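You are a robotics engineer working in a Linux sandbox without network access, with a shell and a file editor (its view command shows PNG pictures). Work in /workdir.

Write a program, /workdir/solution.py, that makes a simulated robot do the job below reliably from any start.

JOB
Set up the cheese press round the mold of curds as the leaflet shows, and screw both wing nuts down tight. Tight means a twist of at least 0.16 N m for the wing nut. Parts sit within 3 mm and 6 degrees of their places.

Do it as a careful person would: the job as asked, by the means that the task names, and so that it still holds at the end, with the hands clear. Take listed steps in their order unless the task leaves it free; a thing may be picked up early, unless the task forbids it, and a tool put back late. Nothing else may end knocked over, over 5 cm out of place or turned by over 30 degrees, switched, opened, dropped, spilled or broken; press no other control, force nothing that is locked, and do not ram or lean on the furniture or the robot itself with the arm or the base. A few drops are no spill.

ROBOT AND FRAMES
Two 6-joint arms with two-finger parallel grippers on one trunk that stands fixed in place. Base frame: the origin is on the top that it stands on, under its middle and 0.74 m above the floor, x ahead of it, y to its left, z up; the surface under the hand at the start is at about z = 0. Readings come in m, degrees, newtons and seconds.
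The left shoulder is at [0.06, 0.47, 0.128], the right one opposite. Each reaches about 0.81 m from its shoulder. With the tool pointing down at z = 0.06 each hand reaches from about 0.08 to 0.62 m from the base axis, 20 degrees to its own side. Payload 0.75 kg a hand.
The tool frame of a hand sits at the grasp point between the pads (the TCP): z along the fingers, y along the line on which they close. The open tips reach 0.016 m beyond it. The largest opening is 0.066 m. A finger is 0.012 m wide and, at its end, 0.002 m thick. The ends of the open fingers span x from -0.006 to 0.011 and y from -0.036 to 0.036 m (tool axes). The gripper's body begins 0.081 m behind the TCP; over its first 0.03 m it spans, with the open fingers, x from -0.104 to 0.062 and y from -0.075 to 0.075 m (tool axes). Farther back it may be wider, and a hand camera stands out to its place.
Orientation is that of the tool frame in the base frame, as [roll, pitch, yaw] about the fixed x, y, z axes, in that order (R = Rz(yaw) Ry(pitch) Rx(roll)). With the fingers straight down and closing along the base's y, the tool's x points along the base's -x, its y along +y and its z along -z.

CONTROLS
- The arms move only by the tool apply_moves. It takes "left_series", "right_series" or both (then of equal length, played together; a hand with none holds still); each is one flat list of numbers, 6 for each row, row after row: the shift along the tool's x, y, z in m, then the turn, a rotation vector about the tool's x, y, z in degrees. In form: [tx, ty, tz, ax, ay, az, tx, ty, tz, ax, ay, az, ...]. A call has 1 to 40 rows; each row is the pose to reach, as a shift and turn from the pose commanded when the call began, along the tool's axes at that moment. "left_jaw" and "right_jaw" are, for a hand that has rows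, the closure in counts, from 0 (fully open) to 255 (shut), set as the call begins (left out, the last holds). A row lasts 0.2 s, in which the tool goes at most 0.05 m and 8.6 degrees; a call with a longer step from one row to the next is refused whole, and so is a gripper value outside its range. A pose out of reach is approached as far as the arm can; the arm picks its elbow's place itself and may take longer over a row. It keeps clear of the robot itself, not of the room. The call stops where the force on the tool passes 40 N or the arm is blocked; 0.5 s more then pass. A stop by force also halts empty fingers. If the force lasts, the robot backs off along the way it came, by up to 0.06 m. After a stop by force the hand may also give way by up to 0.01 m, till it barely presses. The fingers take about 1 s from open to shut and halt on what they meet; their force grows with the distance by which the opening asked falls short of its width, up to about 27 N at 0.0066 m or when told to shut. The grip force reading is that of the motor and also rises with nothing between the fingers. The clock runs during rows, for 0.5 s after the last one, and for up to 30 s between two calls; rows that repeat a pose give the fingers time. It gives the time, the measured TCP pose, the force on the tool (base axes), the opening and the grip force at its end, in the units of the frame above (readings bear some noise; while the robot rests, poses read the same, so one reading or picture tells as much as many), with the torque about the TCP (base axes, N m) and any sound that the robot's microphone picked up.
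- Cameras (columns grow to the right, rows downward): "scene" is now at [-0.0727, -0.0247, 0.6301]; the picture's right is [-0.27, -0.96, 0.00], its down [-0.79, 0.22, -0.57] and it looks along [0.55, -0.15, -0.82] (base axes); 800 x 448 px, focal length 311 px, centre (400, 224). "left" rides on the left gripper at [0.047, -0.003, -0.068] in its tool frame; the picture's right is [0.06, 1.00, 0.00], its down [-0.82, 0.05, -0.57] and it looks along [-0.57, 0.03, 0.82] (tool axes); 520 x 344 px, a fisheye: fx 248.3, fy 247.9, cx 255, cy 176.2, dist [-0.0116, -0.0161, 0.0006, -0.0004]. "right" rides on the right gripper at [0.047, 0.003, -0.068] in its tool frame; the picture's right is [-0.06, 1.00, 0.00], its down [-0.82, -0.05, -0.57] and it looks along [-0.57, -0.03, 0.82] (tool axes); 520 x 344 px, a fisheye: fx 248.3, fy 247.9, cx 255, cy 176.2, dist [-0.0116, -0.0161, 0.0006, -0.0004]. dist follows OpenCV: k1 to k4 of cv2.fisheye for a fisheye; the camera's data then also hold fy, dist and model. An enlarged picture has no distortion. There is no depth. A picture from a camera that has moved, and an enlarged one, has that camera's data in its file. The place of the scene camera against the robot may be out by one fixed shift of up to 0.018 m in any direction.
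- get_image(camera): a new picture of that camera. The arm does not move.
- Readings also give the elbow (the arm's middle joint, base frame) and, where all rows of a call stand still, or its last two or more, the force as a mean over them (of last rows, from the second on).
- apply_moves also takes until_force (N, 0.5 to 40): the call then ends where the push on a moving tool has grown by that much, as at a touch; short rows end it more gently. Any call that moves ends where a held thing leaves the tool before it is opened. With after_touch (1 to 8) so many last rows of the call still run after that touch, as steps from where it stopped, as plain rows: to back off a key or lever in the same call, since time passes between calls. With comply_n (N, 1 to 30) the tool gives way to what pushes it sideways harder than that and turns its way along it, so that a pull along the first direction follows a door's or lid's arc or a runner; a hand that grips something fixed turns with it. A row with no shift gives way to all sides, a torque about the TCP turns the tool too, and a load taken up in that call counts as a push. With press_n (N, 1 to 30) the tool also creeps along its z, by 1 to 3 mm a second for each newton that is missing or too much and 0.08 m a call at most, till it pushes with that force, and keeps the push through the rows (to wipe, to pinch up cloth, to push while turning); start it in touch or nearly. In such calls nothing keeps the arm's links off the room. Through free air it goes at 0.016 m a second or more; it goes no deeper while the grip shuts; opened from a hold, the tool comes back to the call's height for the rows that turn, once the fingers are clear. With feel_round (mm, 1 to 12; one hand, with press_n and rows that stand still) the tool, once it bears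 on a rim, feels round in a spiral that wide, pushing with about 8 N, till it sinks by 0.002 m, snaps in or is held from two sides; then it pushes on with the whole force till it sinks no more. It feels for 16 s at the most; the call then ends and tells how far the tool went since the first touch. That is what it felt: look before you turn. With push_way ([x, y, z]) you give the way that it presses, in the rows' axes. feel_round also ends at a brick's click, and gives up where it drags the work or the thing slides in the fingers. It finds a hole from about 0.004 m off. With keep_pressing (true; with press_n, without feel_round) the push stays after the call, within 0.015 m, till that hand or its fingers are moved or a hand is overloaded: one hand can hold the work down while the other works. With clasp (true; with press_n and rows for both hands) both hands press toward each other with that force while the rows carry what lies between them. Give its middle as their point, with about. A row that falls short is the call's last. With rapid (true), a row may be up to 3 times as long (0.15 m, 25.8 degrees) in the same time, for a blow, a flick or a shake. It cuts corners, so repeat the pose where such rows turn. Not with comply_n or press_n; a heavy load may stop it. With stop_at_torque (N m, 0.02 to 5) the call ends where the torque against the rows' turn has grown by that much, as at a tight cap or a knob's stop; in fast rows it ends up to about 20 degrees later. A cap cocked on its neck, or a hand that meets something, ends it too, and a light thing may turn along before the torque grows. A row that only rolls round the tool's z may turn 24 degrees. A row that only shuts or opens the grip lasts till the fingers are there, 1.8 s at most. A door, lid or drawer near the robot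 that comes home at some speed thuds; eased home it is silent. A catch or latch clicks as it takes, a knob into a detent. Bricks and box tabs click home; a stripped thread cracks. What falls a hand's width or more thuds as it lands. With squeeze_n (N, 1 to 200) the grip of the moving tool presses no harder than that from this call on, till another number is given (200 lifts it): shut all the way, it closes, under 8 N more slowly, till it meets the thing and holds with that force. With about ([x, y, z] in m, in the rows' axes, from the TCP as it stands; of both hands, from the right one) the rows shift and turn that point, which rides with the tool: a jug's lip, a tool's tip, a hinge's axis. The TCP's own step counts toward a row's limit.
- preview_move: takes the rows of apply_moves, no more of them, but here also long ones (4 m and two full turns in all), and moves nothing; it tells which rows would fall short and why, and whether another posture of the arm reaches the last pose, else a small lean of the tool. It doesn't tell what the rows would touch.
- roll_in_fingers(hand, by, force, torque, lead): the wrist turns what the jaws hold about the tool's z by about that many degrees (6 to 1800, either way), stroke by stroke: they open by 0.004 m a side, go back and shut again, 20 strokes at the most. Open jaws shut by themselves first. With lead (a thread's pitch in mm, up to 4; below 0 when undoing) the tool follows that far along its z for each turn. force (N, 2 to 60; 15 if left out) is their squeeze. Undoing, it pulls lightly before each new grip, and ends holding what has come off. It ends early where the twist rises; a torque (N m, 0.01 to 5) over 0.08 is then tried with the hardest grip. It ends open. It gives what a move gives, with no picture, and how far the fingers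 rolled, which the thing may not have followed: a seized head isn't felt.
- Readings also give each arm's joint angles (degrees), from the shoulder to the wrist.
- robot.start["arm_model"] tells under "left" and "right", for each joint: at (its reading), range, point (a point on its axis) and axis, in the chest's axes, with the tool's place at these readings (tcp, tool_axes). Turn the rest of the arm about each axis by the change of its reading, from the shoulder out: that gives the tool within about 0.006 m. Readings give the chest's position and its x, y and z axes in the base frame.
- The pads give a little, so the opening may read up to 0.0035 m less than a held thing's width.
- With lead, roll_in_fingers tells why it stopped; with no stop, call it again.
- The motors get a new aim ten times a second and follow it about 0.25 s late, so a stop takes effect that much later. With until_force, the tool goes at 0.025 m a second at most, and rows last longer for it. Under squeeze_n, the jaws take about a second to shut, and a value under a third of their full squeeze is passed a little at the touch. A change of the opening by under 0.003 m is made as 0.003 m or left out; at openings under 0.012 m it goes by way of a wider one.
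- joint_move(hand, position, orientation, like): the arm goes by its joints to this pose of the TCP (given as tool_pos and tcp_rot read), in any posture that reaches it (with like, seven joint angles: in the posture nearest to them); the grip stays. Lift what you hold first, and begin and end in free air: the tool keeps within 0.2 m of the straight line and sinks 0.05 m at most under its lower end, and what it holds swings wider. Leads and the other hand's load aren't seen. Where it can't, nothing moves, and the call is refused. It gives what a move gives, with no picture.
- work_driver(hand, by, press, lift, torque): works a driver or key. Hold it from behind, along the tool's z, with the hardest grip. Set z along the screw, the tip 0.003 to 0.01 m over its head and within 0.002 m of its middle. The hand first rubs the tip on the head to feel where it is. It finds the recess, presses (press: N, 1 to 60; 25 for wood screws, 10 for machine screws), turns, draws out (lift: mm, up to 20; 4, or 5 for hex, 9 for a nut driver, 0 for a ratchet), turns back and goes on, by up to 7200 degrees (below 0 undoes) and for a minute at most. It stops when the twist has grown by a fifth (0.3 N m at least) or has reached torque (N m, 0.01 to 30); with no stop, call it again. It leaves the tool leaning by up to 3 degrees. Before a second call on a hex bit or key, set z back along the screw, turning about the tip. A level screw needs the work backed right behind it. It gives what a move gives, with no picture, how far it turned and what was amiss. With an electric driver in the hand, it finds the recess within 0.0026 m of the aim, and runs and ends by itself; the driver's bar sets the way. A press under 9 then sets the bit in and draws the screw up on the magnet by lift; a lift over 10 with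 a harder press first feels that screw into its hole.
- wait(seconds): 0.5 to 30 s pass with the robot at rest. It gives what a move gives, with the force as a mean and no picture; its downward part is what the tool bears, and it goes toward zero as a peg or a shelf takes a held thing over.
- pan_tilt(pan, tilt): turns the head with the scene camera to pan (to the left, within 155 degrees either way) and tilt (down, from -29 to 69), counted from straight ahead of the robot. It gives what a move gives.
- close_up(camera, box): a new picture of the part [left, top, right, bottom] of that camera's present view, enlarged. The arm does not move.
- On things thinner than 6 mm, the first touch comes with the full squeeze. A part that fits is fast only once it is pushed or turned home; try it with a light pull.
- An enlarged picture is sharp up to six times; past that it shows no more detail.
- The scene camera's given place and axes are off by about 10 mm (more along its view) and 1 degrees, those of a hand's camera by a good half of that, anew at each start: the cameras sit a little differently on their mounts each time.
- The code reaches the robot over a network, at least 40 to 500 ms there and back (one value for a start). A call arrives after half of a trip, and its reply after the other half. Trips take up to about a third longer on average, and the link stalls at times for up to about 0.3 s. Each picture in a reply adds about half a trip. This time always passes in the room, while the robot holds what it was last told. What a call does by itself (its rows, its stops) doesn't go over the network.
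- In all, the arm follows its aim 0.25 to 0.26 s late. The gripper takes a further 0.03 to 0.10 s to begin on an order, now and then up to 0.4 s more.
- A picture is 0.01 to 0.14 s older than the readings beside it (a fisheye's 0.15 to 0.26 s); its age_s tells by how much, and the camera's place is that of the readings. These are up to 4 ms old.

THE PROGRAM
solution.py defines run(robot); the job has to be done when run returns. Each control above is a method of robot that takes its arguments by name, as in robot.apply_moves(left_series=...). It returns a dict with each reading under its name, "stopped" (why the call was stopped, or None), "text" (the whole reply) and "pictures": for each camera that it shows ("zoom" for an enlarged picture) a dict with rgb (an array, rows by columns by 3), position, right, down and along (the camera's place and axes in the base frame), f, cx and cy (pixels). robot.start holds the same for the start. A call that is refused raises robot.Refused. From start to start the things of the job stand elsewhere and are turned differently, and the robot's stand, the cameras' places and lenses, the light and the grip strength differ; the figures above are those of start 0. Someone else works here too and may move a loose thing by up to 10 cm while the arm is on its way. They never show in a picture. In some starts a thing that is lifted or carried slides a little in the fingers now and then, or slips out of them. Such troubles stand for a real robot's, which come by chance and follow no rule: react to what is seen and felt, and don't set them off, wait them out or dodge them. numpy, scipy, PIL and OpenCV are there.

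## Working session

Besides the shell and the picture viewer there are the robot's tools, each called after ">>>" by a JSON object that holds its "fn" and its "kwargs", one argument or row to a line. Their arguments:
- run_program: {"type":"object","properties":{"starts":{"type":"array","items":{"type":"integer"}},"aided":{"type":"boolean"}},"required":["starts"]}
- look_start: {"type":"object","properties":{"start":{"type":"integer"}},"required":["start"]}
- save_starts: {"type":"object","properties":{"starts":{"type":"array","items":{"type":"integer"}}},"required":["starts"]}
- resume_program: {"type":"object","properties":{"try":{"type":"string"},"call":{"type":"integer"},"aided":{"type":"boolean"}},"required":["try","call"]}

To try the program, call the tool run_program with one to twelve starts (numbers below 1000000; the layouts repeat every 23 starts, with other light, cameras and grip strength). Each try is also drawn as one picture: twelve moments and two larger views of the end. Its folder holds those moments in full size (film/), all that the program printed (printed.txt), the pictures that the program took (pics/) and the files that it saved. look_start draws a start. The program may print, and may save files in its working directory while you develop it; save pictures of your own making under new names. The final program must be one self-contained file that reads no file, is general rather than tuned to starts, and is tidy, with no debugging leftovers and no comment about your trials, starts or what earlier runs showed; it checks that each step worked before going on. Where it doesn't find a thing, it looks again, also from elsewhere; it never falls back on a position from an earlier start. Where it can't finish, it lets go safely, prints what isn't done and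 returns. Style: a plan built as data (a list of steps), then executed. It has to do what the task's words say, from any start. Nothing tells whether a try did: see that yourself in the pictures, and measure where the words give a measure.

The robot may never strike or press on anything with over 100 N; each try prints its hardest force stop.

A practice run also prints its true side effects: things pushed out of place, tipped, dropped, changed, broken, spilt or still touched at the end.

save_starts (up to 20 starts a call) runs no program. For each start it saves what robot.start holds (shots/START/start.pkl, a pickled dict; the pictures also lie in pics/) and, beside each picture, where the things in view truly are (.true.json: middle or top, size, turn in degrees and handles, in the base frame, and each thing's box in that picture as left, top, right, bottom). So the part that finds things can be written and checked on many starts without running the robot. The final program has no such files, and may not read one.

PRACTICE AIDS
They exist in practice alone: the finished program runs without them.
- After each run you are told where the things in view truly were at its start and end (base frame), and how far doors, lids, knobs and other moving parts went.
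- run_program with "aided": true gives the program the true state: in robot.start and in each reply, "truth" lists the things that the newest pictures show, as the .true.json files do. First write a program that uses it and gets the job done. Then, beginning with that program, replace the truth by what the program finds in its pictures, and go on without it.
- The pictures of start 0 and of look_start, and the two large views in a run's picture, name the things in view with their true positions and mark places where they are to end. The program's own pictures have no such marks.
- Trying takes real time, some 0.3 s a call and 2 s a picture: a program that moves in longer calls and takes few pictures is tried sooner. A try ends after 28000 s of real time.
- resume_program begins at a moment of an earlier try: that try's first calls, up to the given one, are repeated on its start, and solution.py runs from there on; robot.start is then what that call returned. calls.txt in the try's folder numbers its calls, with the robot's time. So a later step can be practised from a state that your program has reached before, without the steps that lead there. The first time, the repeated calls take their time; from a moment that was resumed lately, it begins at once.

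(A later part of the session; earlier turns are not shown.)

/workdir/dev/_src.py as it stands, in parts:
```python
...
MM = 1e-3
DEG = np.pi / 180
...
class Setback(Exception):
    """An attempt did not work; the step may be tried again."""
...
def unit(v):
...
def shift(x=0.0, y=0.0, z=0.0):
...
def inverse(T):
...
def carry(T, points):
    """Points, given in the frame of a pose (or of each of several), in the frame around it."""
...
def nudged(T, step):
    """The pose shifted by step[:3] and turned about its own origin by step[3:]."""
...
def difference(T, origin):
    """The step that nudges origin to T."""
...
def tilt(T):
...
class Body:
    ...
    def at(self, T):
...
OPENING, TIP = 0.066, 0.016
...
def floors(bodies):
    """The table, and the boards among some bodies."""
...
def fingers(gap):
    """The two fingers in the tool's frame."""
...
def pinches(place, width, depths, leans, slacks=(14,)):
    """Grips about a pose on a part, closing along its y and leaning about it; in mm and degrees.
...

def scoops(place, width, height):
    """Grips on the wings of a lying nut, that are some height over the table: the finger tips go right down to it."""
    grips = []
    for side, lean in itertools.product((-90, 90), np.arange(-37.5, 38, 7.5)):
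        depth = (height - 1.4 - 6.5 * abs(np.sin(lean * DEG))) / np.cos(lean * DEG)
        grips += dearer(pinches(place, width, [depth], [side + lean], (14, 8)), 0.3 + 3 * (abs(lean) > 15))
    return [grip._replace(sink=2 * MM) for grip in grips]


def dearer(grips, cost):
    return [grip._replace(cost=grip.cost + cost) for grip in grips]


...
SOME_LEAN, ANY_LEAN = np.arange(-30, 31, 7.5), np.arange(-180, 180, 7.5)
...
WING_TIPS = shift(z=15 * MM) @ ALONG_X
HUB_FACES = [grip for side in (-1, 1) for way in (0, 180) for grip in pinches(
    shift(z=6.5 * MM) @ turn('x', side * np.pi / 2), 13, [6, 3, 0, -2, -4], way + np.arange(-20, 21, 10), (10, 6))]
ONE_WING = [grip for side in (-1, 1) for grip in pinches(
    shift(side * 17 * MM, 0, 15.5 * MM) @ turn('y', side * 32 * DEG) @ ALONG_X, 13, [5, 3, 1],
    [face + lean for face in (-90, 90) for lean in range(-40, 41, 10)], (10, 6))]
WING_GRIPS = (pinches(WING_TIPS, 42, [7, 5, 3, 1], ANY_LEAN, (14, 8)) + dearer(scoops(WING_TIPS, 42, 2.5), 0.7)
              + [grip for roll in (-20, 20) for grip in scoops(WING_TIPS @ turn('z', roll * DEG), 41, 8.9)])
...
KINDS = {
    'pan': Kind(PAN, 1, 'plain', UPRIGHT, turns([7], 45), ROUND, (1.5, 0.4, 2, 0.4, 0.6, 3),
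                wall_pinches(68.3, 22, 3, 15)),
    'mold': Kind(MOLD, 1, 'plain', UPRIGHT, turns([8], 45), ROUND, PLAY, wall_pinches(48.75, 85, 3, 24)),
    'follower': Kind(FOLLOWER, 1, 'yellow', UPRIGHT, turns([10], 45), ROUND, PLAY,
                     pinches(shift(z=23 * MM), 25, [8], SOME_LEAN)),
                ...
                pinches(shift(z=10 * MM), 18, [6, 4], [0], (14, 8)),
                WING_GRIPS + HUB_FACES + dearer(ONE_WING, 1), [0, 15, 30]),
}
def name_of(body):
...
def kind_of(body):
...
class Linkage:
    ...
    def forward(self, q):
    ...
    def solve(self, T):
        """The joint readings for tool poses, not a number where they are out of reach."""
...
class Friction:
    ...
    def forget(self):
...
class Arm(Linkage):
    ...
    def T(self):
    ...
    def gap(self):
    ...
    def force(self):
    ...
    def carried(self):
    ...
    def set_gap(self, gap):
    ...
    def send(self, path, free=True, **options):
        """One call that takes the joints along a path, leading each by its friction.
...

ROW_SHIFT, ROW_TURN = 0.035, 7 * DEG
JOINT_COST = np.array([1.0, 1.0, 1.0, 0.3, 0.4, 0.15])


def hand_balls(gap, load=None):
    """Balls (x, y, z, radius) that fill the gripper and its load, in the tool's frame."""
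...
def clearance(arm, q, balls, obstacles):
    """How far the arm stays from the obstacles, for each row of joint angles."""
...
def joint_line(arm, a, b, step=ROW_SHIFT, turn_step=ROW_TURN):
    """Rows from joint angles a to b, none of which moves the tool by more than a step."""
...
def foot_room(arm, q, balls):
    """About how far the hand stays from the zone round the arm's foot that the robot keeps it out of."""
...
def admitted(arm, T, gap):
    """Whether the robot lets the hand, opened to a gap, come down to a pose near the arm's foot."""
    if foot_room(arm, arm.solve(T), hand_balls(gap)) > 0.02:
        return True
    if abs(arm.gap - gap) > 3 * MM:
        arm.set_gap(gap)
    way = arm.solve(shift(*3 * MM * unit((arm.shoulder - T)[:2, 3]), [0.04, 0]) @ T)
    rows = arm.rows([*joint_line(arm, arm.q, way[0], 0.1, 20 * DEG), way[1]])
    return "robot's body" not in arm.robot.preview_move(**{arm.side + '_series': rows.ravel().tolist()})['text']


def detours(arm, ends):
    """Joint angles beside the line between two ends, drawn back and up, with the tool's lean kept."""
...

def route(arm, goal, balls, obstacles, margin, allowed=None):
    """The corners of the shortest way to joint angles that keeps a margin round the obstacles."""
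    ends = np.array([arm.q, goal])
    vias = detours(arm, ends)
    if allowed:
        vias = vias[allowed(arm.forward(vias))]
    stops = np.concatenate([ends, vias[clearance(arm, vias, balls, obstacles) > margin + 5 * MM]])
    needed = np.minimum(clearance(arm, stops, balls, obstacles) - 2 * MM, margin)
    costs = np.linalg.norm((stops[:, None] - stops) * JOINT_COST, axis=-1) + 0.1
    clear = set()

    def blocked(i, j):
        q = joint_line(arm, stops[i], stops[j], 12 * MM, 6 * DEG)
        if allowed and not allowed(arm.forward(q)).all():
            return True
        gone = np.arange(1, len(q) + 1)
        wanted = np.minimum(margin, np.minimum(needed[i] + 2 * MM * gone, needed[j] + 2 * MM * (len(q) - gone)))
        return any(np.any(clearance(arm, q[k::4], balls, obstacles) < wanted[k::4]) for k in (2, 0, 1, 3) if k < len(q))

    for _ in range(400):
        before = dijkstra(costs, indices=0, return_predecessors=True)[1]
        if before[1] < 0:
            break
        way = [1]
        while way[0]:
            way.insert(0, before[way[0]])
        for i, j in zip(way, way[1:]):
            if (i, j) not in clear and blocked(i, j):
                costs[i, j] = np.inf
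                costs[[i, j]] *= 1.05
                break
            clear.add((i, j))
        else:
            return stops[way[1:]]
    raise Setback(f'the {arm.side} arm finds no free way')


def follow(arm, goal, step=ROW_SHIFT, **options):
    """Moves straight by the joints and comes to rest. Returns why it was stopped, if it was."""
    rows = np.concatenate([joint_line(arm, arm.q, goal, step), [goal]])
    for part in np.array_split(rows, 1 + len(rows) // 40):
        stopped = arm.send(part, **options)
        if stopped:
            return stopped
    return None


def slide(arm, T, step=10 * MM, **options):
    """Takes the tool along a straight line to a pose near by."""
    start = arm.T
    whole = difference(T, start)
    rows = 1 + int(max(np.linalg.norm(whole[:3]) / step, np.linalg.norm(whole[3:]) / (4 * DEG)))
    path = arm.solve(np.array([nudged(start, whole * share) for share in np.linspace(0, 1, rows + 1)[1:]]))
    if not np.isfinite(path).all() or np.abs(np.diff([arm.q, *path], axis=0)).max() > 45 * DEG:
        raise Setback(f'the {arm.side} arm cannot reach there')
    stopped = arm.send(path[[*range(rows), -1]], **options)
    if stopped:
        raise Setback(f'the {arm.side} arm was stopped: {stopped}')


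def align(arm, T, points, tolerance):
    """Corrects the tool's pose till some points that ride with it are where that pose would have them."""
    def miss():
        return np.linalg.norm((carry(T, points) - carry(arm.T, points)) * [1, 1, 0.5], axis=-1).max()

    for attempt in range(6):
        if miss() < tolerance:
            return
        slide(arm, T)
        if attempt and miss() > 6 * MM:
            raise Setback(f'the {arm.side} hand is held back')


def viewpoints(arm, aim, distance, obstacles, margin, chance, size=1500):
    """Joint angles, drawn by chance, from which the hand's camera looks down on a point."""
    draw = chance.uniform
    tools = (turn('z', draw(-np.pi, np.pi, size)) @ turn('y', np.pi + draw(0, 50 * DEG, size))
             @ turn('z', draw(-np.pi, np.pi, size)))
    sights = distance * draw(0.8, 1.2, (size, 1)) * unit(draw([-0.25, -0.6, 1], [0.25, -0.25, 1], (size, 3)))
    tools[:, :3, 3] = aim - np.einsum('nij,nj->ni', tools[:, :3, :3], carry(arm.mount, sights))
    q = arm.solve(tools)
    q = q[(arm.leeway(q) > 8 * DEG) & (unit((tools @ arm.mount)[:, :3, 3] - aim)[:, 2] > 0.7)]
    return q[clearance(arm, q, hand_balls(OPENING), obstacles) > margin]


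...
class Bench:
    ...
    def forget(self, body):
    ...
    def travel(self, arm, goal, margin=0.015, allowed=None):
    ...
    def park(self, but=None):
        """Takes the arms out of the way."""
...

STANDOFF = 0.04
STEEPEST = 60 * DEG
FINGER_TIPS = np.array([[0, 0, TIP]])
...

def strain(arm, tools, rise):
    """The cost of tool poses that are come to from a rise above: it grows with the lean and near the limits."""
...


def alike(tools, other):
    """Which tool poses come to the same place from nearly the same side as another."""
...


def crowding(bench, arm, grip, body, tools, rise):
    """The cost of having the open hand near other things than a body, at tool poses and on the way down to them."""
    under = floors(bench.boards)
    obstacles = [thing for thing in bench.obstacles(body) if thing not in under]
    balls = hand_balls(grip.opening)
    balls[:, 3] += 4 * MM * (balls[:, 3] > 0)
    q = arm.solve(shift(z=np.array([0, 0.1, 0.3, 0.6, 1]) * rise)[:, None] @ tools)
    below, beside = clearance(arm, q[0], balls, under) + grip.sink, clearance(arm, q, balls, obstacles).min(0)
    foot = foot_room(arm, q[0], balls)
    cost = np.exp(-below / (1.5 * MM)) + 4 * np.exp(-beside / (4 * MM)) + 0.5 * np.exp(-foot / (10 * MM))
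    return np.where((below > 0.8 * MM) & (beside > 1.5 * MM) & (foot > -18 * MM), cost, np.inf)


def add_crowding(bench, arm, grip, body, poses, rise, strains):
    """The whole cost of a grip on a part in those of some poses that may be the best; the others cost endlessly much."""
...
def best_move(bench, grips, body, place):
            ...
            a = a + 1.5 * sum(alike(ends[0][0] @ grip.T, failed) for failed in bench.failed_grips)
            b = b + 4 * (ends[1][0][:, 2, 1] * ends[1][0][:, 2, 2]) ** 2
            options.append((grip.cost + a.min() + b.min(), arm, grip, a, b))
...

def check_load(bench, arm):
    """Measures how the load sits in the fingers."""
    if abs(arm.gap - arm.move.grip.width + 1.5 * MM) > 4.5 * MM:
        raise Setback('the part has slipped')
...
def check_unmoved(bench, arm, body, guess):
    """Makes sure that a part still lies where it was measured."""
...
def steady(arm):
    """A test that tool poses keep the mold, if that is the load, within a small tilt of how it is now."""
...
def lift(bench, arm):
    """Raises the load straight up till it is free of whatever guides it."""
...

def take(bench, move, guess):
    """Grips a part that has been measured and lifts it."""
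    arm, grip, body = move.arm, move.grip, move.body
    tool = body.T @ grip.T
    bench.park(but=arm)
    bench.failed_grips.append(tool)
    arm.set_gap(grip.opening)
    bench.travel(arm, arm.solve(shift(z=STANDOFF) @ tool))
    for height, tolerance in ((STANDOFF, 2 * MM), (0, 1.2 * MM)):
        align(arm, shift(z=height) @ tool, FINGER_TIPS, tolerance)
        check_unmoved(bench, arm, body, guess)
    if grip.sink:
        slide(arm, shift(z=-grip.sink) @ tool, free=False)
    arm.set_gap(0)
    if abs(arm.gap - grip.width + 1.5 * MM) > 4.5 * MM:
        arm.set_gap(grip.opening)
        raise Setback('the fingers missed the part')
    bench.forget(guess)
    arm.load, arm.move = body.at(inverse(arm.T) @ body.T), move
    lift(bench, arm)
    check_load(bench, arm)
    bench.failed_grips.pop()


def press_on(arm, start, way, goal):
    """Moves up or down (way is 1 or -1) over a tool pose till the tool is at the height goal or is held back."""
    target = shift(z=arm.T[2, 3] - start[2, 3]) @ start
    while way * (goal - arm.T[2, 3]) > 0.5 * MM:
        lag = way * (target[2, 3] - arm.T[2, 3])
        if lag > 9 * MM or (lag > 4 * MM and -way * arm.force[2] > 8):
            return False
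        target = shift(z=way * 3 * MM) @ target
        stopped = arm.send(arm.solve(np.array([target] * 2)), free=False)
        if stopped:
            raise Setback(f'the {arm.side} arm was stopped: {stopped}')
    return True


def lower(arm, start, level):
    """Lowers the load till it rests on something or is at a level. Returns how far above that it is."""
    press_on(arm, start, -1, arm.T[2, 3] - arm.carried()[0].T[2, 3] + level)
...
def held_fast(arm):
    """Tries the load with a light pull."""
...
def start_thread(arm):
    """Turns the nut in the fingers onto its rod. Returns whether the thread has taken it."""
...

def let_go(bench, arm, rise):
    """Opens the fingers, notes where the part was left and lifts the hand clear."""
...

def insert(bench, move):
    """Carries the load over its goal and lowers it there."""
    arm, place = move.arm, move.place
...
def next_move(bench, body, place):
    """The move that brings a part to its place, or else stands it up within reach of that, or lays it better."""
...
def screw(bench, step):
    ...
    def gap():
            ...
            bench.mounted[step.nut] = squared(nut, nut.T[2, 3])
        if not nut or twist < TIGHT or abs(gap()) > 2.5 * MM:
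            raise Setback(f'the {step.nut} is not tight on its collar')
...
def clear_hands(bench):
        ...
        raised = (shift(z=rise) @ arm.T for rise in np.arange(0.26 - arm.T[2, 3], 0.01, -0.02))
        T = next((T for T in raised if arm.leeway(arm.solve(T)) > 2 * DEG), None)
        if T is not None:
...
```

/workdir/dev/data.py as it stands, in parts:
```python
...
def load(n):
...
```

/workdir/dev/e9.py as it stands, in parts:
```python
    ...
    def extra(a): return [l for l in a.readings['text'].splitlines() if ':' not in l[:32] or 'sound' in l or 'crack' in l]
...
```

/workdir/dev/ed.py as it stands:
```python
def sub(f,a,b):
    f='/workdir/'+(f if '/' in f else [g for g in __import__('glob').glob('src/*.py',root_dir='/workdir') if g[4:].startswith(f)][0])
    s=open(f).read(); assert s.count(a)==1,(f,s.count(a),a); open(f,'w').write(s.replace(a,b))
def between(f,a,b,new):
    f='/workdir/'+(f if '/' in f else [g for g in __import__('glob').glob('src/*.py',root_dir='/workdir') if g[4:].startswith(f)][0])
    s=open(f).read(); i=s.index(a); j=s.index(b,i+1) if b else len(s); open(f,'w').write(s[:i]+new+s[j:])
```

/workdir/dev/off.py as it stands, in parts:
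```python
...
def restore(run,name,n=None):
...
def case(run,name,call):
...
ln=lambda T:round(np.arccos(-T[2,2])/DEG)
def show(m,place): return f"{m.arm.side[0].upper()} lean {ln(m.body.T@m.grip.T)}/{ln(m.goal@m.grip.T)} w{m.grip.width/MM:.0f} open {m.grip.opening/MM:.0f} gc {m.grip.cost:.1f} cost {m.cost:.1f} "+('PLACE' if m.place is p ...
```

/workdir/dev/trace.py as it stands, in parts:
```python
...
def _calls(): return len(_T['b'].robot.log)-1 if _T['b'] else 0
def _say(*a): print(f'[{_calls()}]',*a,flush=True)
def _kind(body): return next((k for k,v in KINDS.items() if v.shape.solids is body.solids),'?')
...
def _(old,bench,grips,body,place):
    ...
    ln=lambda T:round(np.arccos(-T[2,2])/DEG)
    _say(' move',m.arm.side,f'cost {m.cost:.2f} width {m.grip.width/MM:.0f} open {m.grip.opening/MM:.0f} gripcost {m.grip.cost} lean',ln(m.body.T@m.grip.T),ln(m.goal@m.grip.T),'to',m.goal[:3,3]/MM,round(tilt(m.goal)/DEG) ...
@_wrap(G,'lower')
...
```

```bash
cd /workdir/dev; cat > t38.py <<'E'
from off import *
def arm_at(b,side,r):
    a=b.arms[side=='right']; a.readings=r; return a
if __name__=='__main__':
  for run,calls in (('028_start0',(494,529,547)),('028_start2',(394,457,476)),('028_start3',(426,540,557,575)),('028_start8',(520,562,615)),('028_start16',(622,639))):
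    b=restore(run,'right wing nut'); L=pickle.load(open(f'/workdir/runs/{run}/log.pkl','rb'))
    for c in calls:
        i=max(k for k in range(c+1) if L[k][1].get('right_jaw')==255)
        out=[]
        for k in (i-3,i-1,i):
            a=arm_at(b,'right',L[k][2]); tips=[carry(a.T,[[x,s*a.gap/2,TIP] for x in(-.006,.007)])[:,2].min()/MM for s in(-1,1)]
            out.append(f"tips {tips[0]:.1f} {tips[1]:.1f} fz {a.force[2]:.0f} gap {a.gap/MM:.1f}")
        t=[t for t in L[i-2][2].get('truth',[]) if 'nut' in t['name']]; t=min(t,key=lambda t:np.linalg.norm(t['centre']-a.T[:3,3])) if t else None
        print(run,c,' | '.join(out),t and (t['foot_top_z'],t['tilt']))
E
python3 t38.py
```

```text
028_start0 494 tips 11.3 12.3 fz 3 gap 54.5 | tips 10.9 11.5 fz 9 gap 54.1 | tips 10.9 11.1 fz 9 gap 39.6 ([0.003, 0.034], 90)
028_start0 529 tips 11.2 13.4 fz 8 gap 55.2 | tips 10.7 13.1 fz 33 gap 55.0 | tips 11.1 11.4 fz 14 gap 8.5 ([0.003, 0.034], 90)
028_start0 547 tips 12.8 11.0 fz 8 gap 55.2 | tips 12.7 10.7 fz 25 gap 55.7 | tips 12.3 11.0 fz 17 gap 41.4 ([0.003, 0.034], 90)Traceback (most recent call last):
  File "/workdir/dev/t38.py", line 11, in <module>
    a=arm_at(b,'right',L[k][2]); tips=[carry(a.T,[[x,s*a.gap/2,TIP] for x in(-.006,.007)])[:,2].min()/MM for s in(-1,1)]
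                                             ^^^
  File "/workdir/dev/_src.py", line 591, in T
    return self.forward(self.q)
                        ^^^^^^
  File "/workdir/dev/_src.py", line 586, in q
    turned = Rotation.from_euler('xyz', self.readings[self.side + '_tcp_rot'], degrees=True)
                                        ~~~~~~~~~~~~~^^^^^^^^^^^^^^^^^^^^^^^^
KeyError: 'right_tcp_rot'
```

```bash
cd /workdir/dev; python3 - <<'E'
s=open('t38.py').read()
s=s.replace("a=b.arms[side=='right']; a.readings=r; return a","a=b.arms[side=='right']; a.readings=r if 'right_tcp_rot' in r else a.readings; return a")
open('t38.py','w').write(s)
E
python3 t38.py; ls ../runs/028_start0/v*_5[0-4][0-9]_* | head -30; ls ../runs/028_start0/pics | wc -l
```

```text
028_start0 494 tips 11.3 12.3 fz 3 gap 54.5 | tips 10.9 11.5 fz 9 gap 54.1 | tips 10.9 11.1 fz 9 gap 39.6 ([0.003, 0.034], 90)
028_start0 529 tips 11.2 13.4 fz 8 gap 55.2 | tips 10.7 13.1 fz 33 gap 55.0 | tips 11.1 11.4 fz 14 gap 8.5 ([0.003, 0.034], 90)
028_start0 547 tips 12.8 11.0 fz 8 gap 55.2 | tips 12.7 10.7 fz 25 gap 55.7 | tips 12.3 11.0 fz 17 gap 41.4 ([0.003, 0.034], 90)
028_start2 394 tips 208.6 209.3 fz 0 gap 66.0 | tips 208.6 209.3 fz 0 gap 66.0 | tips 7.5 5.4 fz 5 gap 20.6 ([0.003, 0.034], 90)
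028_start2 457 tips 13.0 10.9 fz 4 gap 54.8 | tips 12.8 10.5 fz 27 gap 55.2 | tips 12.3 10.6 fz 2 gap 45.6 ([0.003, 0.034], 90)
028_start2 476 tips 13.9 21.1 fz 2 gap 23.0 | tips 13.9 21.1 fz 2 gap 23.0 | tips 13.9 17.7 fz 3 gap 11.6 ([0.003, 0.034], 90)
028_start3 426 tips 291.0 289.2 fz 0 gap 65.9 | tips 291.0 289.2 fz 0 gap 65.9 | tips 13.0 13.0 fz 7 gap 16.9 ([0.01, 0.033], 0)
028_start3 540 tips 11.4 10.6 fz 2 gap 54.4 | tips 11.3 10.5 fz 18 gap 54.0 | tips 10.6 10.6 fz 8 gap 0.0 ([0.003, 0.034], 90)
028_start3 557 tips 10.6 11.8 fz 6 gap 55.4 | tips 10.3 11.7 fz 19 gap 56.2 | tips 10.4 10.9 fz 19 gap 40.3 ([0.003, 0.034], 90)
028_start3 575 tips 12.2 10.8 fz 3 gap 54.4 | tips 11.9 10.6 fz 18 gap 53.3 | tips 10.8 10.6 fz 10 gap 40.3 ([0.003, 0.034], 90)
028_start8 520 tips 1.8 18.0 fz 19 gap 49.9 | tips 1.5 17.5 fz 39 gap 49.1 | tips 9.6 9.6 fz -0 gap 0.0 ([-0.007, 0.024], 90)
028_start8 562 tips 13.0 11.0 fz 10 gap 55.4 | tips 12.8 10.8 fz 17 gap 55.4 | tips 10.9 10.9 fz 22 gap 0.0 ([0.003, 0.034], 90)
028_start8 615 tips 11.1 12.5 fz 18 gap 54.2 | tips 10.9 12.1 fz 31 gap 53.4 | tips 11.1 11.1 fz 16 gap 0.0 ([0.003, 0.034], 90)
028_start16 622 tips 11.1 12.1 fz 5 gap 54.6 | tips 11.1 12.0 fz 8 gap 54.6 | tips 11.0 11.4 fz 8 gap 39.1 ([0.003, 0.034], 90)
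028_start16 639 tips 11.1 12.3 fz 9 gap 54.6 | tips 11.1 12.2 fz 19 gap 53.6 | tips 11.0 11.2 fz 10 gap 39.4 ([0.003, 0.034], 90)
../runs/028_start0/v070_517_survey.jpg
../runs/028_start0/v071_517_survey.jpg
../runs/028_start0/v072_521_seen_nut.jpg
../runs/028_start0/v073_521_seen_nut.jpg
../runs/028_start0/v074_534_survey.jpg
../runs/028_start0/v075_534_survey.jpg
../runs/028_start0/v076_538_seen_nut.jpg
../runs/028_start0/v077_538_seen_nut.jpg
../runs/028_start0/v078_547_held_nut.jpg
362
```

```bash
cd /workdir/dev; cat > t39.py <<'E'
from t38 import *
for run in sorted(glob.glob('/workdir/runs/'+sys.argv[1]+'*')):
    run=run.split('/')[-1]; b=restore(run,'finding the parts'); L=pickle.load(open(f'/workdir/runs/{run}/log.pkl','rb')); n=0
    for i,(nm,k,r) in enumerate(L):
        side='left' if 'left_series' in k else 'right'
        if nm=='apply_moves' and (np.linalg.norm(r.get(side+'_ft_force',[0]))>float(sys.argv[2]) or 'force on' in (r.get('stopped') or '')):
            out=[]; n+=1
            if n>5: continue
            for j in range(i-3,i+1):
                if 'right_tcp_rot' not in L[j][2]: continue
                a=arm_at(b,side,L[j][2]); out.append(f"{(carry(a.T,[0,0,TIP])/MM).round().astype(int)} f{a.force.round().astype(int)} g{a.gap/MM:.0f}")
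            print(run,i,side,'lean',ln(a.T),' | '.join(out),re.findall(r'at \d+ N',r.get('stopped') or '') if (re:=__import__('re')) else '')
E
python3 t39.py 028 33
```

```text
028_start0 512 right lean 13 [ 299 -374   15] f[0 1 3] g0 | [ 299 -373   13] f[-4 -3 14] g0 | [ 299 -373   12] f[-11  -6  29] g0 | [ 299 -373   13] f[-4 -1  5] g0 ['at 56 N']
028_start0 527 right lean 17 [ 307 -341   14] f[-1  1  8] g55 | [ 307 -341   14] f[-14  -7  33] g55 []
028_start16 719 left lean 56 [153  30  41] f[0 0 1] g10 | [157  27  28] f[-1  7 28] g10 | [159  26  29] f[1 1 4] g10 ['at 48 N']
028_start16 762 left lean 55 [153  29  41] f[ 1 -1  0] g10 | [159  27  28] f[-1  8 27] g10 | [158  27  28] f[0 1 2] g10 ['at 47 N']
028_start16 808 left lean 56 [65 79 63] f[ 3 -4 -2] g10 | [152  29  41] f[0 0 2] g10 | [158  28  32] f[2 0 3] g10 ['at 40 N']
028_start16 854 left lean 51 [155  29  23] f[3 3 9] g10 | [155  28  21] f[-4 16 23] g10 | [155  28  21] f[-1 13 34] g10 []
028_start16 855 left lean 52 [155  29  23] f[3 3 9] g10 | [155  28  21] f[-4 16 23] g10 | [155  28  21] f[-1 13 34] g10 | [156  28  23] f[1 0 3] g10 ['at 41 N']
028_start2 456 right lean 16 [ 238 -335   14] f[-2  0  4] g55 | [ 238 -336   14] f[ -6 -10  27] g55 | [ 237 -334   13] f[ 4 -1  2] g46 ['at 55 N']
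028_start3 540 right lean 16 [ 299 -372   13] f[-6 -2 18] g54 | [ 299 -365   13] f[-3  4  8] g0 | [ 301 -382   13] f[ 0  0 -1] g48 ['at 45 N']
028_start8 518 right lean 24 [ 172 -368   12] f[-4 -1 19] g50 | [ 172 -368   11] f[-7 -4 39] g49 []
028_start8 615 right lean 16 [ 232 -361   13] f[-8 -6 31] g53 | [ 238 -357   13] f[ 4  3 16] g0 | [ 230 -363   13] f[2 3 6] g25 ['at 62 N']
```

```bash
cd /workdir/dev; python3 - <<'E'
from t38 import *
for run,calls in (('028_start8',(467,468,470,471,499,500,501,595,596,598)),('028_start19',(813,815,816,817,818))):
  b=restore(run,'finding the parts'); L=pickle.load(open(f'/workdir/runs/{run}/log.pkl','rb'))
  for c in calls:
    n,k,r=L[c]; t=[l for l in r.get('text','').split('\n') if 'reach' in l or 'short' in l]; print(c,n,t,r.get('right_joint angles'),r.get('right_tool_pos'))
E
grep -n "^\[\(74\|75\|76\)" ../runs/028_start19/printed.txt | cut -c1-200
```

```text
467 preview_move ["right hand would fall short: row 3, 4 (row 3: the arm would meet the robot's body; short by 0.004 m and 12.0 degrees; no clear posture reaches the last pose from here; it does with the tool turned by [-23.0, 19.0, 1.0] degrees about the base axes)"] None None
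468 preview_move ["right hand would fall short: row 10, 11, 12, 13 (row 10: the arm would meet the robot's body; short by 0.001 m and 261.0 degrees; no clear posture reaches the last pose from here; it does with the tool turned by [-23.0, 19.0, 1.0] degrees about the base axes)"] None None
470 apply_moves [] [53.7, -28.0, 0.0, 150.2, -12.2, 65.0, 0.5] [0.1755, -0.3773, 0.0662]
471 apply_moves ["right hand out of reach, approached as far as the arm can: row 12 (row 12: the arm would meet the robot's body; short by 0.0 m and 4.0 degrees)"] [56.4, -31.8, 0.0, 152.8, -15.4, 63.1, -74.9] [0.1761, -0.3811, 0.0659]
499 preview_move ["right hand would fall short: row 4, 5 (row 4: the arm would meet the robot's body; short by 0.003 m and 2.0 degrees; no clear posture reaches the last pose from here; it does with the tool turned by [-23.0, 20.0, 1.0] degrees about the base axes)"] None None
500 apply_moves [] [38.5, -5.2, 0.0, 124.7, -1.9, 83.3, 134.5] [0.233, -0.3406, 0.1007]
501 apply_moves ["right hand out of reach, approached as far as the arm can: row 33 (row 33: the arm would meet the robot's body; short by 0.002 m and 4.0 degrees)"] [37.5, -33.9, 0.0, 152.0, 2.1, 63.1, -91.9] [0.1688, -0.3781, 0.069]
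595 preview_move ["right hand would fall short: row 3, 4 (row 3: the arm would meet the robot's body; short by 0.005 m and 3.0 degrees; no clear posture reaches the last pose from here; it does with the tool turned by [-20.0, 23.0, 1.0] degrees about the base axes)"] None None
596 preview_move ["right hand would fall short: row 3, 4 (row 3: the arm would meet the robot's body; short by 0.004 m and 2.0 degrees; no clear posture reaches the last pose from here; it does with the tool turned by [-20.0, 23.0, 1.0] degrees about the base axes)"] None None
598 apply_moves ["right hand out of reach, approached as far as the arm can: row 27 (row 27: the arm would meet the robot's body; short by 0.002 m and 6.0 degrees)"] [49.8, -32.2, 0.0, 150.3, -7.1, 66.4, -45.7] [0.1676, -0.3777, 0.0745]
813 close_up [] None None
815 apply_moves [] [74.8, 14.4, 0.0, 100.6, 16.3, 50.3, 114.5] [0.1386, -0.0174, 0.0899]
816 close_up [] None None
817 apply_moves [] [63.0, 11.8, 0.0, 121.9, 67.5, 39.5, 148.1] [0.1437, -0.0475, 0.0607]
818 close_up [] None None
11:[74]   held pan 0.70 [ 0.1 -0.1  0.2 -0.9 -0.2  0.6] gap 2.1 err [0.34 0.08 0.13]
159:[743]  seen nut 0.75 [141.71   0.98   8.24] tilt 90.5 roll 18 err [ 0.19  0.4  -0.76]
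160:[743]  no move 0.0
161:[743]  move left cost 3.24 width 41 open 55 gripcost 0.3 lean 16 47 to [305.65 368.49  13.92] 30 0.7 s
162:[755] SETBACK the fingers missed the part ['main', 'persist', 'mount', 'take']
164:[760] found 2 views 2 s {'nut': [[116, -6, 9]]}
165:[766]  seen nut 0.76 [115.76  -6.02   8.59] tilt 91.1 roll -19 err [ 0.29  0.18 -0.41]
166:[766]  no move 0.0
167:[766]  no move 1.9
168:[766]  no move 4.3
169:[766] SETBACK no grip is free ['main', 'persist', 'mount', 'next_move']
```

```bash
cd /workdir; cp -r src /tmp/src_bak3; python3 - <<'E'
import sys; sys.path.insert(0,'dev')
from ed import *
# routes keep out of the foot zone
between('e_motion','def route(','def follow(','''def route(arm, goal, balls, obstacles, margin, allowed=None):
    """The corners of the shortest way to joint angles that keeps a margin round the obstacles."""
    def room(q):
        return np.minimum(clearance(arm, q, balls, obstacles), foot_room(arm, q, balls))

    def blocked(i, j):
        q = joint_line(arm, stops[i], stops[j], 12 * MM, 6 * DEG)
        if allowed and not allowed(arm.forward(q)).all():
            return True
        gone = np.arange(1, len(q) + 1)
        wanted = np.minimum(margin, np.minimum(needed[i] + 2 * MM * gone, needed[j] + 2 * MM * (len(q) - gone)))
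        return any(np.any(room(q[k::4]) < wanted[k::4]) for k in (2, 0, 1, 3) if k < len(q))

    ends = np.array([arm.q, goal])
    vias = detours(arm, ends)
    if allowed:
        vias = vias[allowed(arm.forward(vias))]
    stops = np.concatenate([ends, vias[room(vias) > margin + 5 * MM]])
    needed = np.minimum(room(stops) - 2 * MM, margin)
    costs = np.linalg.norm((stops[:, None] - stops) * JOINT_COST, axis=-1) + 0.1
    clear = set()
    for _ in range(400):
        before = dijkstra(costs, indices=0, return_predecessors=True)[1]
        if before[1] < 0:
            break
        way = [1]
        while way[0]:
            way.insert(0, before[way[0]])
        for i, j in zip(way, way[1:]):
            if (i, j) not in clear and blocked(i, j):
                costs[i, j] = np.inf
                costs[[i, j]] *= 1.05
                break
            clear.add((i, j))
        else:
            return stops[way[1:]]
    raise Setback(f'the {arm.side} arm finds no free way')


''')
between('e_motion','def slide(','def align(','''def straight(arm, T, step=10 * MM):
    """Rows of joint angles that take the tool along a straight line to a pose, or None if the arm cannot."""
    start = arm.T
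    whole = difference(T, start)
    rows = 1 + int(max(np.linalg.norm(whole[:3]) / step, np.linalg.norm(whole[3:]) / (4 * DEG)))
    path = arm.solve(np.array([nudged(start, whole * share) for share in np.linspace(0, 1, rows + 1)[1:]]))
    return path if np.abs(np.diff([arm.q, *path], axis=0)).max() < 45 * DEG else None


def slide(arm, T, step=10 * MM, **options):
    """Takes the tool along a straight line to a pose near by."""
    path = straight(arm, T, step)
    if path is None:
        raise Setback(f'the {arm.side} arm cannot reach there')
    stopped = arm.send(np.concatenate([path, path[-1:]]), **options)
    if stopped:
        raise Setback(f'the {arm.side} arm was stopped: {stopped}')


''')
sub('e_motion',"""    way = arm.solve(shift(*3 * MM * unit((arm.shoulder - T)[:2, 3]), [0.04, 0]) @ T)
    rows = arm.rows([*joint_line(arm, arm.q, way[0], 0.1, 20 * DEG), way[1]])
""","""    T = shift(*3 * MM * unit((arm.shoulder - T)[:2, 3])) @ T
    way = arm.solve(np.array([shift(0.06, 0, 0.1) @ T, T @ shift(z=-STANDOFF), T, shift(z=STANDOFF) @ T]))
    way = way[np.isfinite(way).all(1)]
    rows = arm.rows([*joint_line(arm, arm.q, way[0], 0.1, 20 * DEG), *way[1:]])
""")
sub('e_motion',"ROW_SHIFT, ROW_TURN = 0.035, 7 * DEG\n","ROW_SHIFT, ROW_TURN = 0.035, 7 * DEG\nSTANDOFF = 0.04\n")
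sub('e_motion',"""    return q[clearance(arm, q, hand_balls(OPENING), obstacles) > margin]""","""    balls = hand_balls(OPENING)
    return q[(clearance(arm, q, balls, obstacles) > margin) & (foot_room(arm, q, balls) > 0.02)]""")
sub('i_handle',"STANDOFF = 0.04\n","")
between('i_handle','def strain(','def alike(','''def approaches(tools, rise, shares):
    """Tool poses on the two ways to some: along the fingers when the hand is empty, from a rise above when it is not."""
    shares = np.array(shares)
    return np.concatenate([tools[None], tools @ shift(z=-shares * STANDOFF)[:, None], shift(z=shares * rise)[:, None] @ tools])


def strain(arm, tools, rise):
    """The cost of tool poses: it grows with the lean and near the arm's limits."""
    leeway = arm.leeway(arm.solve(approaches(tools, rise, [1]))).min(0)
    lean = np.arccos(np.clip(-tools[..., 2, 2], -1, 1))
    cost = (lean / (40 * DEG)) ** 2 + np.maximum(1 - leeway / (20 * DEG), 0) ** 2
    return np.where((leeway > 5 * DEG) & (lean < STEEPEST), cost, np.inf)


def toppling(poses):
    """The cost of letting a part go while it is tilted."""
    return 4 * poses[:, 2, 2] ** 2 * (1 - poses[:, 2, 2] ** 2)


''')
between('i_handle','def crowding(','def add_crowding(','''def crowding(bench, arm, grip, body, tools, rise):
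    """The cost of having the open hand near other things than a body, at tool poses and on the ways to them."""
    under = floors(bench.boards)
    obstacles = [thing for thing in bench.obstacles(body) if thing not in under]
    balls = hand_balls(grip.opening)
    balls[:, 3] += 7 * MM * (balls[:, 3] > 0) - 2 * MM * bool(arm.load)
    q = arm.solve(approaches(tools, rise, [0.15, 0.45, 1]))
    below, beside = clearance(arm, q[0], balls, under) + grip.sink, clearance(arm, q, balls, obstacles).min(0)
    foot = foot_room(arm, q[0], balls)
    cost = np.exp(-below / (1.5 * MM)) + 4 * np.exp(-beside / (4 * MM)) + 0.5 * np.exp(-foot / (10 * MM))
    return np.where((below > 0.8 * MM) & (beside > 1.5 * MM) & (foot > -20 * MM), cost, np.inf)


''')
sub('i_handle',"b = b + 4 * (ends[1][0][:, 2, 1] * ends[1][0][:, 2, 2]) ** 2","b = b + toppling(ends[1][0])")
between('i_handle','def take(','def lower(','''def take(bench, move, guess):
    """Grips a part that has been measured and lifts it."""
    arm, grip, body = move.arm, move.grip, move.body
    tool = body.T @ grip.T
    bench.park(but=arm)
    bench.failed_grips.append(tool)
    arm.set_gap(grip.opening)
    bench.travel(arm, arm.solve(tool @ shift(z=-STANDOFF)))
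    for back, tolerance in ((STANDOFF, 2 * MM), (0, 1.2 * MM)):
        align(arm, tool @ shift(z=-back), FINGER_TIPS, tolerance)
        check_unmoved(bench, arm, body, guess)
    if grip.sink:
        slide(arm, shift(z=-grip.sink / 2) @ tool, free=False)
    arm.set_gap(0)
    if not holds(arm, grip):
        slide(arm, shift(z=2 * MM) @ arm.T, free=False)
        arm.set_gap(grip.opening)
        slide(arm, arm.T @ shift(z=-STANDOFF))
        raise Setback('the fingers missed the part')
    bench.forget(guess)
    arm.load, arm.move = body.at(inverse(arm.T) @ body.T), move
    lift(bench, arm)
    check_load(bench, arm)
    bench.failed_grips.pop()


def press_on(arm, start, way, goal):
    """Moves up or down (way is 1 or -1) over a tool pose till the tool is at the height goal or is held back."""
    target = shift(z=arm.T[2, 3] - start[2, 3]) @ start
    while way * (goal - arm.T[2, 3]) > 0.5 * MM:
        lag, push = way * (target[2, 3] - arm.T[2, 3]), -way * arm.force[2]
        if lag > 9 * MM or (lag > 4 * MM and push > 8) or (lag > 1.5 * MM and push > 17):
            return False
        target = shift(z=way * (2 if push > 8 else 3) * MM) @ target
        stopped = arm.send(arm.solve(np.array([target] * 2)), free=False)
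        if stopped:
            raise Setback(f'the {arm.side} arm was stopped: {stopped}')
    return True


''')
sub('i_handle','''def check_load(bench, arm):
    """Measures how the load sits in the fingers."""
    if abs(arm.gap - arm.move.grip.width + 1.5 * MM) > 4.5 * MM:''','''def holds(arm, grip):
    """Whether the shut fingers stand as far apart as a grip has them; their pads give a little."""
    return abs(arm.gap - grip.width + 1.5 * MM) < 4.5 * MM


def check_load(bench, arm):
    """Measures how the load sits in the fingers."""
    if not holds(arm, arm.move.grip):''')
between('i_handle','def let_go(',None,'''def let_go(bench, arm):
    """Opens the fingers, notes where the part was left and draws the hand back."""
    arm.send(arm.q[None], free=False)
    bench.loose[name_of(arm.load)].insert(0, arm.carried()[0])
    arm.set_gap(arm.gap + arm.move.grip.opening - arm.move.grip.width + 1.5 * MM)
    arm.load = None
    slide(arm, arm.T @ shift(z=-STANDOFF))


def goal_for(bench, arm):
    """The pose of its place that suits the load best as it now sits in the fingers; a change costs extra."""
    move, poses = arm.move, np.array(arm.move.place.poses)
    grip = move.grip._replace(T=inverse(arm.load.T))
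    costs = strain(arm, poses @ grip.T, move.place.rise) + toppling(poses)
    costs += np.minimum(5 * np.abs(poses - move.goal).max((1, 2)), 1)
    costs = add_crowding(bench, arm, grip, None, poses, move.place.rise, costs)
    if not np.isfinite(costs.min()):
        raise Setback('the part sits too crookedly in the fingers')
    return poses[costs.argmin()]


def insert(bench, arm):
    """Carries the load over its goal and lowers it there."""
    place, goal = arm.move.place, None

    def tool(height):
        return shift(z=height) @ goal @ inverse(arm.load.T)

    for attempt in range(7):
        if goal is None:
            goal = goal_for(bench, arm)
            arm.move = arm.move._replace(goal=goal)
            bench.travel(arm, arm.solve(tool(place.rise)), 0.012, steady(arm))
        align(arm, tool(place.rise), arm.load.leads, 2.5 * MM)
        check_load(bench, arm)
        if not np.allclose(goal_for(bench, arm), goal):
            goal = None
            continue
        start = shift(*bench.chance.normal(0, 0.25 * MM * attempt, 2)) @ tool(place.mouth + 4 * MM)
        align(arm, start, arm.load.leads, 0.8 * MM)
        left = lower(arm, start, goal[2, 3] - place.give) - 2 * place.give
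        if left < max(place.mouth / 2, 4 * MM) and (not place.threaded or start_thread(arm)):
            return
    raise Setback('the part does not go into its place')


def put_back(bench, arm):
    """Sets the load down where it was taken from, unless it has fallen or a thread holds it."""
    def tool(height):
        return shift(z=height) @ arm.move.body.T @ inverse(arm.load.T)

    to_goal = np.linalg.norm((arm.carried()[0].T - arm.move.goal)[:3, 3])
    arm.set_gap(0)
    if not arm.grips:
        if to_goal < arm.move.place.rise + 0.01:
            bench.loose[name_of(arm.load)].insert(0, arm.load.at(arm.move.goal))
        arm.load = None
        return
    if not (arm.move.place.threaded and to_goal < 6 * MM and held_fast(arm)):
        lift(bench, arm)
        bench.travel(arm, arm.solve(tool(STANDOFF)), 0.012, steady(arm))
        align(arm, tool(STANDOFF), arm.load.leads, 2 * MM)
        lower(arm, tool(STANDOFF), arm.move.body.T[2, 3] - 5 * MM)
    let_go(bench, arm)
''')
sub('k_plan',"""        insert(bench, move)
        let_go(bench, move.arm, move.place.rise)""","""        insert(bench, move.arm)
        let_go(bench, move.arm)""")
sub('k_plan',"abs(gap()) > 2.5 * MM","abs(gap()) > 3.5 * MM")
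sub('k_plan',"""if arm.leeway(arm.solve(T)) > 2 * DEG), None)""","""if arm.leeway(arm.solve(T)) > 2 * DEG and straight(arm, T) is not None), None)""")
between('c_zkinds','def scoops(place','def dearer','''def scoops():
    """Grips on the wings of a nut that lie flat on something: the finger tips go right down to it."""
    grips = []
    for side, lean in itertools.product((-90, 90), np.arange(-37.5, 38, 7.5)):
        depth = (1.1 - 6.5 * abs(np.sin(lean * DEG))) / np.cos(lean * DEG)
        grips += pinches(WING_TIPS, 42, [depth], [side + lean], (14, 8))
    return [grip._replace(sink=2 * MM) for grip in grips]


''')
between('c_zkinds','WING_GRIPS = ','PLAY = ','')
sub('c_zkinds',"WING_GRIPS + HUB_FACES + dearer(ONE_WING, 1), [0, 15, 30]),","""pinches(WING_TIPS, 42, [7, 5, 3], ANY_LEAN, (14, 8)) + HUB_FACES + dearer(ONE_WING, 1)
                + dearer(scoops(), 4), [0, 15, 30]),""")
# trace to a file
sub('dev/trace.py',"def _say(*a): print(f'[{_calls()}]',*a,flush=True)","_tf=open('trace.txt','w')\ndef _say(*a): print(f'[{_calls()}]',*a,file=_tf,flush=True)\n_print=print\ndef print(*a,**k): _print(*a,**k) if k or not str(a[0]).startswith('Setback') else None")
sub('dev/trace.py',"""gripcost {m.grip.cost} lean',ln(m.body.T@m.grip.T),ln(m.goal@m.grip.T),'to',m.goal[:3,3]/MM,round(tilt(m.goal)/DEG),t,'s')""","""gripcost {m.grip.cost:.2f} lean',ln(m.body.T@m.grip.T),ln(m.goal@m.grip.T),'to',m.goal[:3,3]/MM,round(tilt(m.goal)/DEG),t,'s','G:'+('scoop' if m.grip.sink else 'tips' if m.grip.width>.02 else 'wing' if abs(carry(m.grip.T,[0,0,TIP])[0])>.009 else 'hub') if _kind(body)=='nut' else '')""")
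E
cd dev; python3 - <<'E'
from off import *
b,body,place=case('028_start19','left wing nut',766)
for a in b.arms: a.readings=b.robot.start
print(body.centre,body.T[:3,2]); t=time.time()
print(show(next_move(b,body,place),place),time.time()-t)
E
(python3 t21.py 0 1 2 3 4 5 6 7 8 9 > /tmp/o1.txt 2>&1 &) ; python3 t21.py 10 11 12 13 14 15 16 17 18 19; sleep 25; cat /tmp/o1.txt
```

```text
[ 0.12 -0.01  0.01] [-0.07  1.   -0.02]
10 nut:R23/37(0.4,2.9)@36,-40t30 R0/0(0.0,0.4) | nut:R33/57w(1.4,5.2)@14,0t0 L0/0(0.0,0.4) 12 s
11 nut:R7/7(0.4,0.9)@30,-37t0 R0/0(0.0,0.4) | nut:R16/45(0.4,3.0)@13,-8t30 L0/0(0.0,0.4) 13 s
12 col:R32/37(0.0,2.9)@30,-37t30 R0/0(0.4,1.5) | col:R8/8(0.2,1.3)@14,-8t0 L0/0(0.4,1.4) | nut:R31/30(0.4,3.1)@29,-36t30 R0/0(0.0,0.5) | nut:R21/44w(1.2,4.2)@14,-4t30 L0/0(0.0,0.4) 32 s
13 nut:R25/37w(1.8,4.5)@37,-40t30 R0/0(0.0,0.4) | nut:R23/37(0.4,3.3)@13,-8t30 L0/0(0.0,0.4) 15 s
14 nut:R53/0h(0.3,2.7)@14,0t90 L19/44w(1.0,3.8)@14,8t30 R0/0(0.0,0.4) | nut:R46/0h(0.6,2.4)@14,4t90 L25/37w(1.0,3.3)@26,26t30 L0/0(0.0,0.4) 13 s
15 nut:R27/37w(1.0,3.5)@37,-40t30 R0/0(0.0,0.4) | nut:R17/45(0.4,3.0)@13,-8t30 L0/0(0.0,0.3) 10 s
16 pus:R22/7(0.4,1.2)@14,8t90 L53/28(0.0,3.1)@14,0t10 R0/0(0.0,0.2) | nut:R11/52w(1.0,4.0)@37,-41t30 R0/0(0.0,0.4) | nut:R10/52w(1.2,5.0)@13,-8t30 L0/0(0.0,0.4) 15 s
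17 pus:R38/42(0.0,2.6)@13,-8t10 L0/0(0.0,0.2) | col:R12/15(0.0,1.2)@14,-8t15 L0/0(0.4,1.4) | nut:R23/37(0.4,2.8)@29,-36t30 R0/0(0.0,0.5) | nut:R23/37(0.4,3.1)@14,-8t30 L0/0(0.0,0.4) 16 s
18 col:R0/0(0.2,0.6)@14,-4t0 L0/0(0.4,1.4) | nut:R18/0h(0.8,1.4)@27,-27t90 R19/44w(1.0,3.6)@26,-27t30 R0/0(0.0,0.4) | nut:R1/0(0.0,0.5)@14,-4t0 L0/0(0.0,0.4) 17 s
19 pus:R39/42(0.4,3.6)@14,0t10 L0/0(0.0,0.3) | col:R0/0(0.2,0.8)@14,-4t0 L0/0(0.4,1.4) | nut:R14/23(0.2,1.3)@37,-30t15 R0/0(0.0,0.4) | nut:R21/44w(1.4,4.7)@14,-4t30 L0/0(0.0,0.5) 19 s
0 nut:R23/37(0.4,3.1)@36,-41t30 R0/0(0.0,0.4) | nut:R2/20h(1.0,1.8)@30,-37t90 R25/37w(1.0,3.7)@13,-8t30 L0/0(0.0,0.6) 11 s
1 nut:R20/44w(1.2,3.9)@38,-30t30 R0/0(0.0,0.4) | nut:R13/45(0.4,3.9)@13,-8t30 L0/0(0.0,0.3) 17 s
2 nut:R22/37(0.4,2.8)@37,-29t30 R0/0(0.0,0.4) | nut:R26/52s(4.0,6.6)@14,-8t0 L0/0(0.0,0.3) 21 s
3 col:R25/37(0.4,3.5)@13,-8t30 L0/0(0.4,1.4) | nut:R24/37(0.4,2.8)@26,-26t30 R0/0(0.0,0.5) | nut:R6/20h(1.0,4.4)@38,-30t90 R19/44w(1.0,3.6)@14,-4t30 L0/0(0.0,0.4) 24 s
4 nut:R26/37w(1.0,3.5)@38,-30t30 R0/0(0.0,0.4) | nut:R19/44w(1.0,3.9)@14,-8t30 L0/0(0.0,0.5) 10 s
5 pus:R37/42(0.0,2.5)@38,-29t10 R0/0(0.0,0.3) | nut:R18/45(0.4,3.1)@37,-41t30 R0/0(0.0,0.4) | nut:R24/37w(1.0,4.0)@13,-8t30 L0/0(0.0,0.5) 13 s
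6 nut:R21/44w(1.2,3.8)@36,-40t30 R0/0(0.0,0.4) | nut:R21/44w(1.2,4.0)@13,-8t30 L0/0(0.0,0.4) 12 s
7 col:R0/0(0.2,0.5)@14,-8t0 L0/0(0.4,1.4) | nut:R11/52w(1.2,4.5)@30,-37t30 R0/0(0.0,0.5) | nut:R11/52w(1.4,4.8)@13,-8t30 L0/0(0.0,0.3) 17 s
8 nut:R26/37w(1.0,4.4)@37,-40t30 R0/0(0.0,0.4) | nut:R8/10h(0.3,2.3)@30,-37t90 R25/37w(1.0,3.6)@13,-8t30 L0/0(0.0,0.4) 20 s
9 col:R24/37(0.2,2.7)@13,-8t30 L0/0(0.4,1.4) | nut:R28/30(0.4,2.6)@36,-40t30 R0/0(0.0,0.4) | nut:R16/45(0.4,3.6)@13,-8t30 L0/0(0.0,0.3) 17 sTraceback (most recent call last):
  File "<stdin>", line 5, in <module>
  File "/workdir/dev/_src.py", line 1658, in next_move
    raise Setback('no grip is free')
lib.Setback: no grip is free
```

```bash
cd /workdir/dev; cat > t40.py <<'E'
from off import *
def nm(o): return next((k for k in('STAND','LEAFLET','PRESS','BOARD','PEGS','TABLE',*[x.upper() for x in KINDS]) if globals()[k].solids is o.solids))
def fam(g): return 'scoop' if g.sink else 'tips' if g.width>.02 else 'wing' if abs(carry(g.T,[0,0,TIP])[0])>.009 else 'hub'
def why(b,body,n=2):
  k=kind_of(body); fl=floors(b.boards); obs=[t for t in b.obstacles(body) if t not in fl]
  for arm in b.arms:
    out={}
    for g in k.turning or k.grips:
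        tools=body.T@np.array(k.symmetries)@g.T; s=strain(arm,tools,STANDOFF); ok=(tools[:,2,2]<-.5)&np.isfinite(arm.solve(tools)).all(1)
        if not ok.any(): continue
        tools=tools[ok]; balls=hand_balls(g.opening); balls[:,3]+=7*MM*(balls[:,3]>0)
        q=np.nan_to_num(arm.solve(approaches(tools,STANDOFF,[.15,.45,1])))
        be=clearance(arm,q[0],balls,fl)+g.sink; bs=np.array([clearance(arm,q,balls,[o]).min(0) for o in obs]); ft=foot_room(arm,q[0],balls)
        for i in range(len(tools)): out.setdefault(fam(g),[]).append((min(be[i]/MM,bs[:,i].min()/MM,arm.leeway(q[:,i]).min()/DEG-4,ft[i]/MM+20),f'below {be[i]/MM:.1f} beside {bs[:,i].min()/MM:.1f} {nm(obs[bs[:,i].argmin()])} foot {ft[i]/MM:.0f} lean {ln(tools[i])} open {g.opening/MM:.0f} gc {g.cost:.1f} strain {s[ok][i]:.1f} q {(q[0,i]/DEG).round()}'))
    for f,o in out.items():
        for x in sorted(o,reverse=True)[:n]: print('  ',arm.side,f,x[1])
if __name__=='__main__':
    b,body,place=case(sys.argv[1],sys.argv[2],int(sys.argv[3]))
    for a in b.arms: a.readings=b.robot.start
    print(body.centre/MM,body.T[:3,2]); why(b,body)
E
python3 t40.py 028_start19 'left wing nut' 766; ls ../runs/028_start19/v*_76[06]*
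```

```text
[115.76  -6.02   8.59] [-0.07  1.   -0.02]
   left tips below -6.3 beside -6.4 STAND foot 116 lean 49 open 50 gc 1.0 strain 2.1 q [-90.  18. 127. 124.  20.  64.]
   left tips below -7.3 beside -3.5 STAND foot 108 lean 56 open 50 gc 1.0 strain 2.2 q [ -89.   20.  131.  148.   29. -139.]
   left hub below 12.4 beside -3.1 STAND foot 165 lean 1 open 19 gc 1.4 strain 0.0 q [-82.  31.  84.  -2.  64. -86.]
   left hub below 12.3 beside -3.1 STAND foot 165 lean 1 open 23 gc 1.0 strain 0.0 q [-82.  31.  84.  -2.  64. -86.]
   left wing below 7.8 beside 19.6 STAND foot 145 lean 26 open 19 gc 1.8 strain 0.6 q [ -80.   17.  112.   -2.   24. -138.]
   left wing below 7.3 beside 19.6 STAND foot 145 lean 26 open 23 gc 1.4 strain 0.6 q [ -80.   17.  112.   -2.   24. -138.]
   left scoop below 0.8 beside -15.7 STAND foot 123 lean 42 open 50 gc 4.6 strain 1.6 q [-91.  17. 123.  84.  18. 103.]
   left scoop below -0.1 beside -15.7 STAND foot 123 lean 42 open 56 gc 4.0 strain 1.6 q [-91.  17. 123.  84.  18. 103.]
   right tips below -5.9 beside -2.4 STAND foot 122 lean 40 open 50 gc 1.0 strain inf q [  88.   17.  123.  -83.   10. -116.]
   right tips below -6.9 beside -2.4 STAND foot 122 lean 40 open 56 gc 0.4 strain inf q [  88.   17.  123.  -83.   10. -116.]
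   right hub below 12.4 beside -3.1 STAND foot 167 lean 1 open 19 gc 1.4 strain 0.0 q [82. 29. 87. -0. 65. 77.]
   right hub below 12.3 beside -3.1 STAND foot 167 lean 1 open 23 gc 1.0 strain 0.0 q [82. 29. 87. -0. 65. 77.]
   right wing below 6.1 beside 18.0 STAND foot 193 lean 26 open 19 gc 1.6 strain 0.7 q [ 84.  52.  50.  -8. 103.  25.]
   right wing below 5.5 beside 18.0 STAND foot 193 lean 26 open 23 gc 1.2 strain 0.7 q [ 84.  52.  50.  -8. 103.  25.]
   right scoop below 1.1 beside 0.6 STAND foot 117 lean 40 open 50 gc 4.6 strain inf q [  88.   15.  124.  -80.   10. -119.]
   right scoop below 0.1 beside -0.8 STAND foot 117 lean 40 open 56 gc 4.0 strain inf q [  88.   15.  124.  -80.   10. -119.]
../runs/028_start19/v117_760_survey.jpg
../runs/028_start19/v118_760_survey.jpg
../runs/028_start19/v119_766_seen_nut.jpg
../runs/028_start19/v120_766_seen_nut.jpg
```

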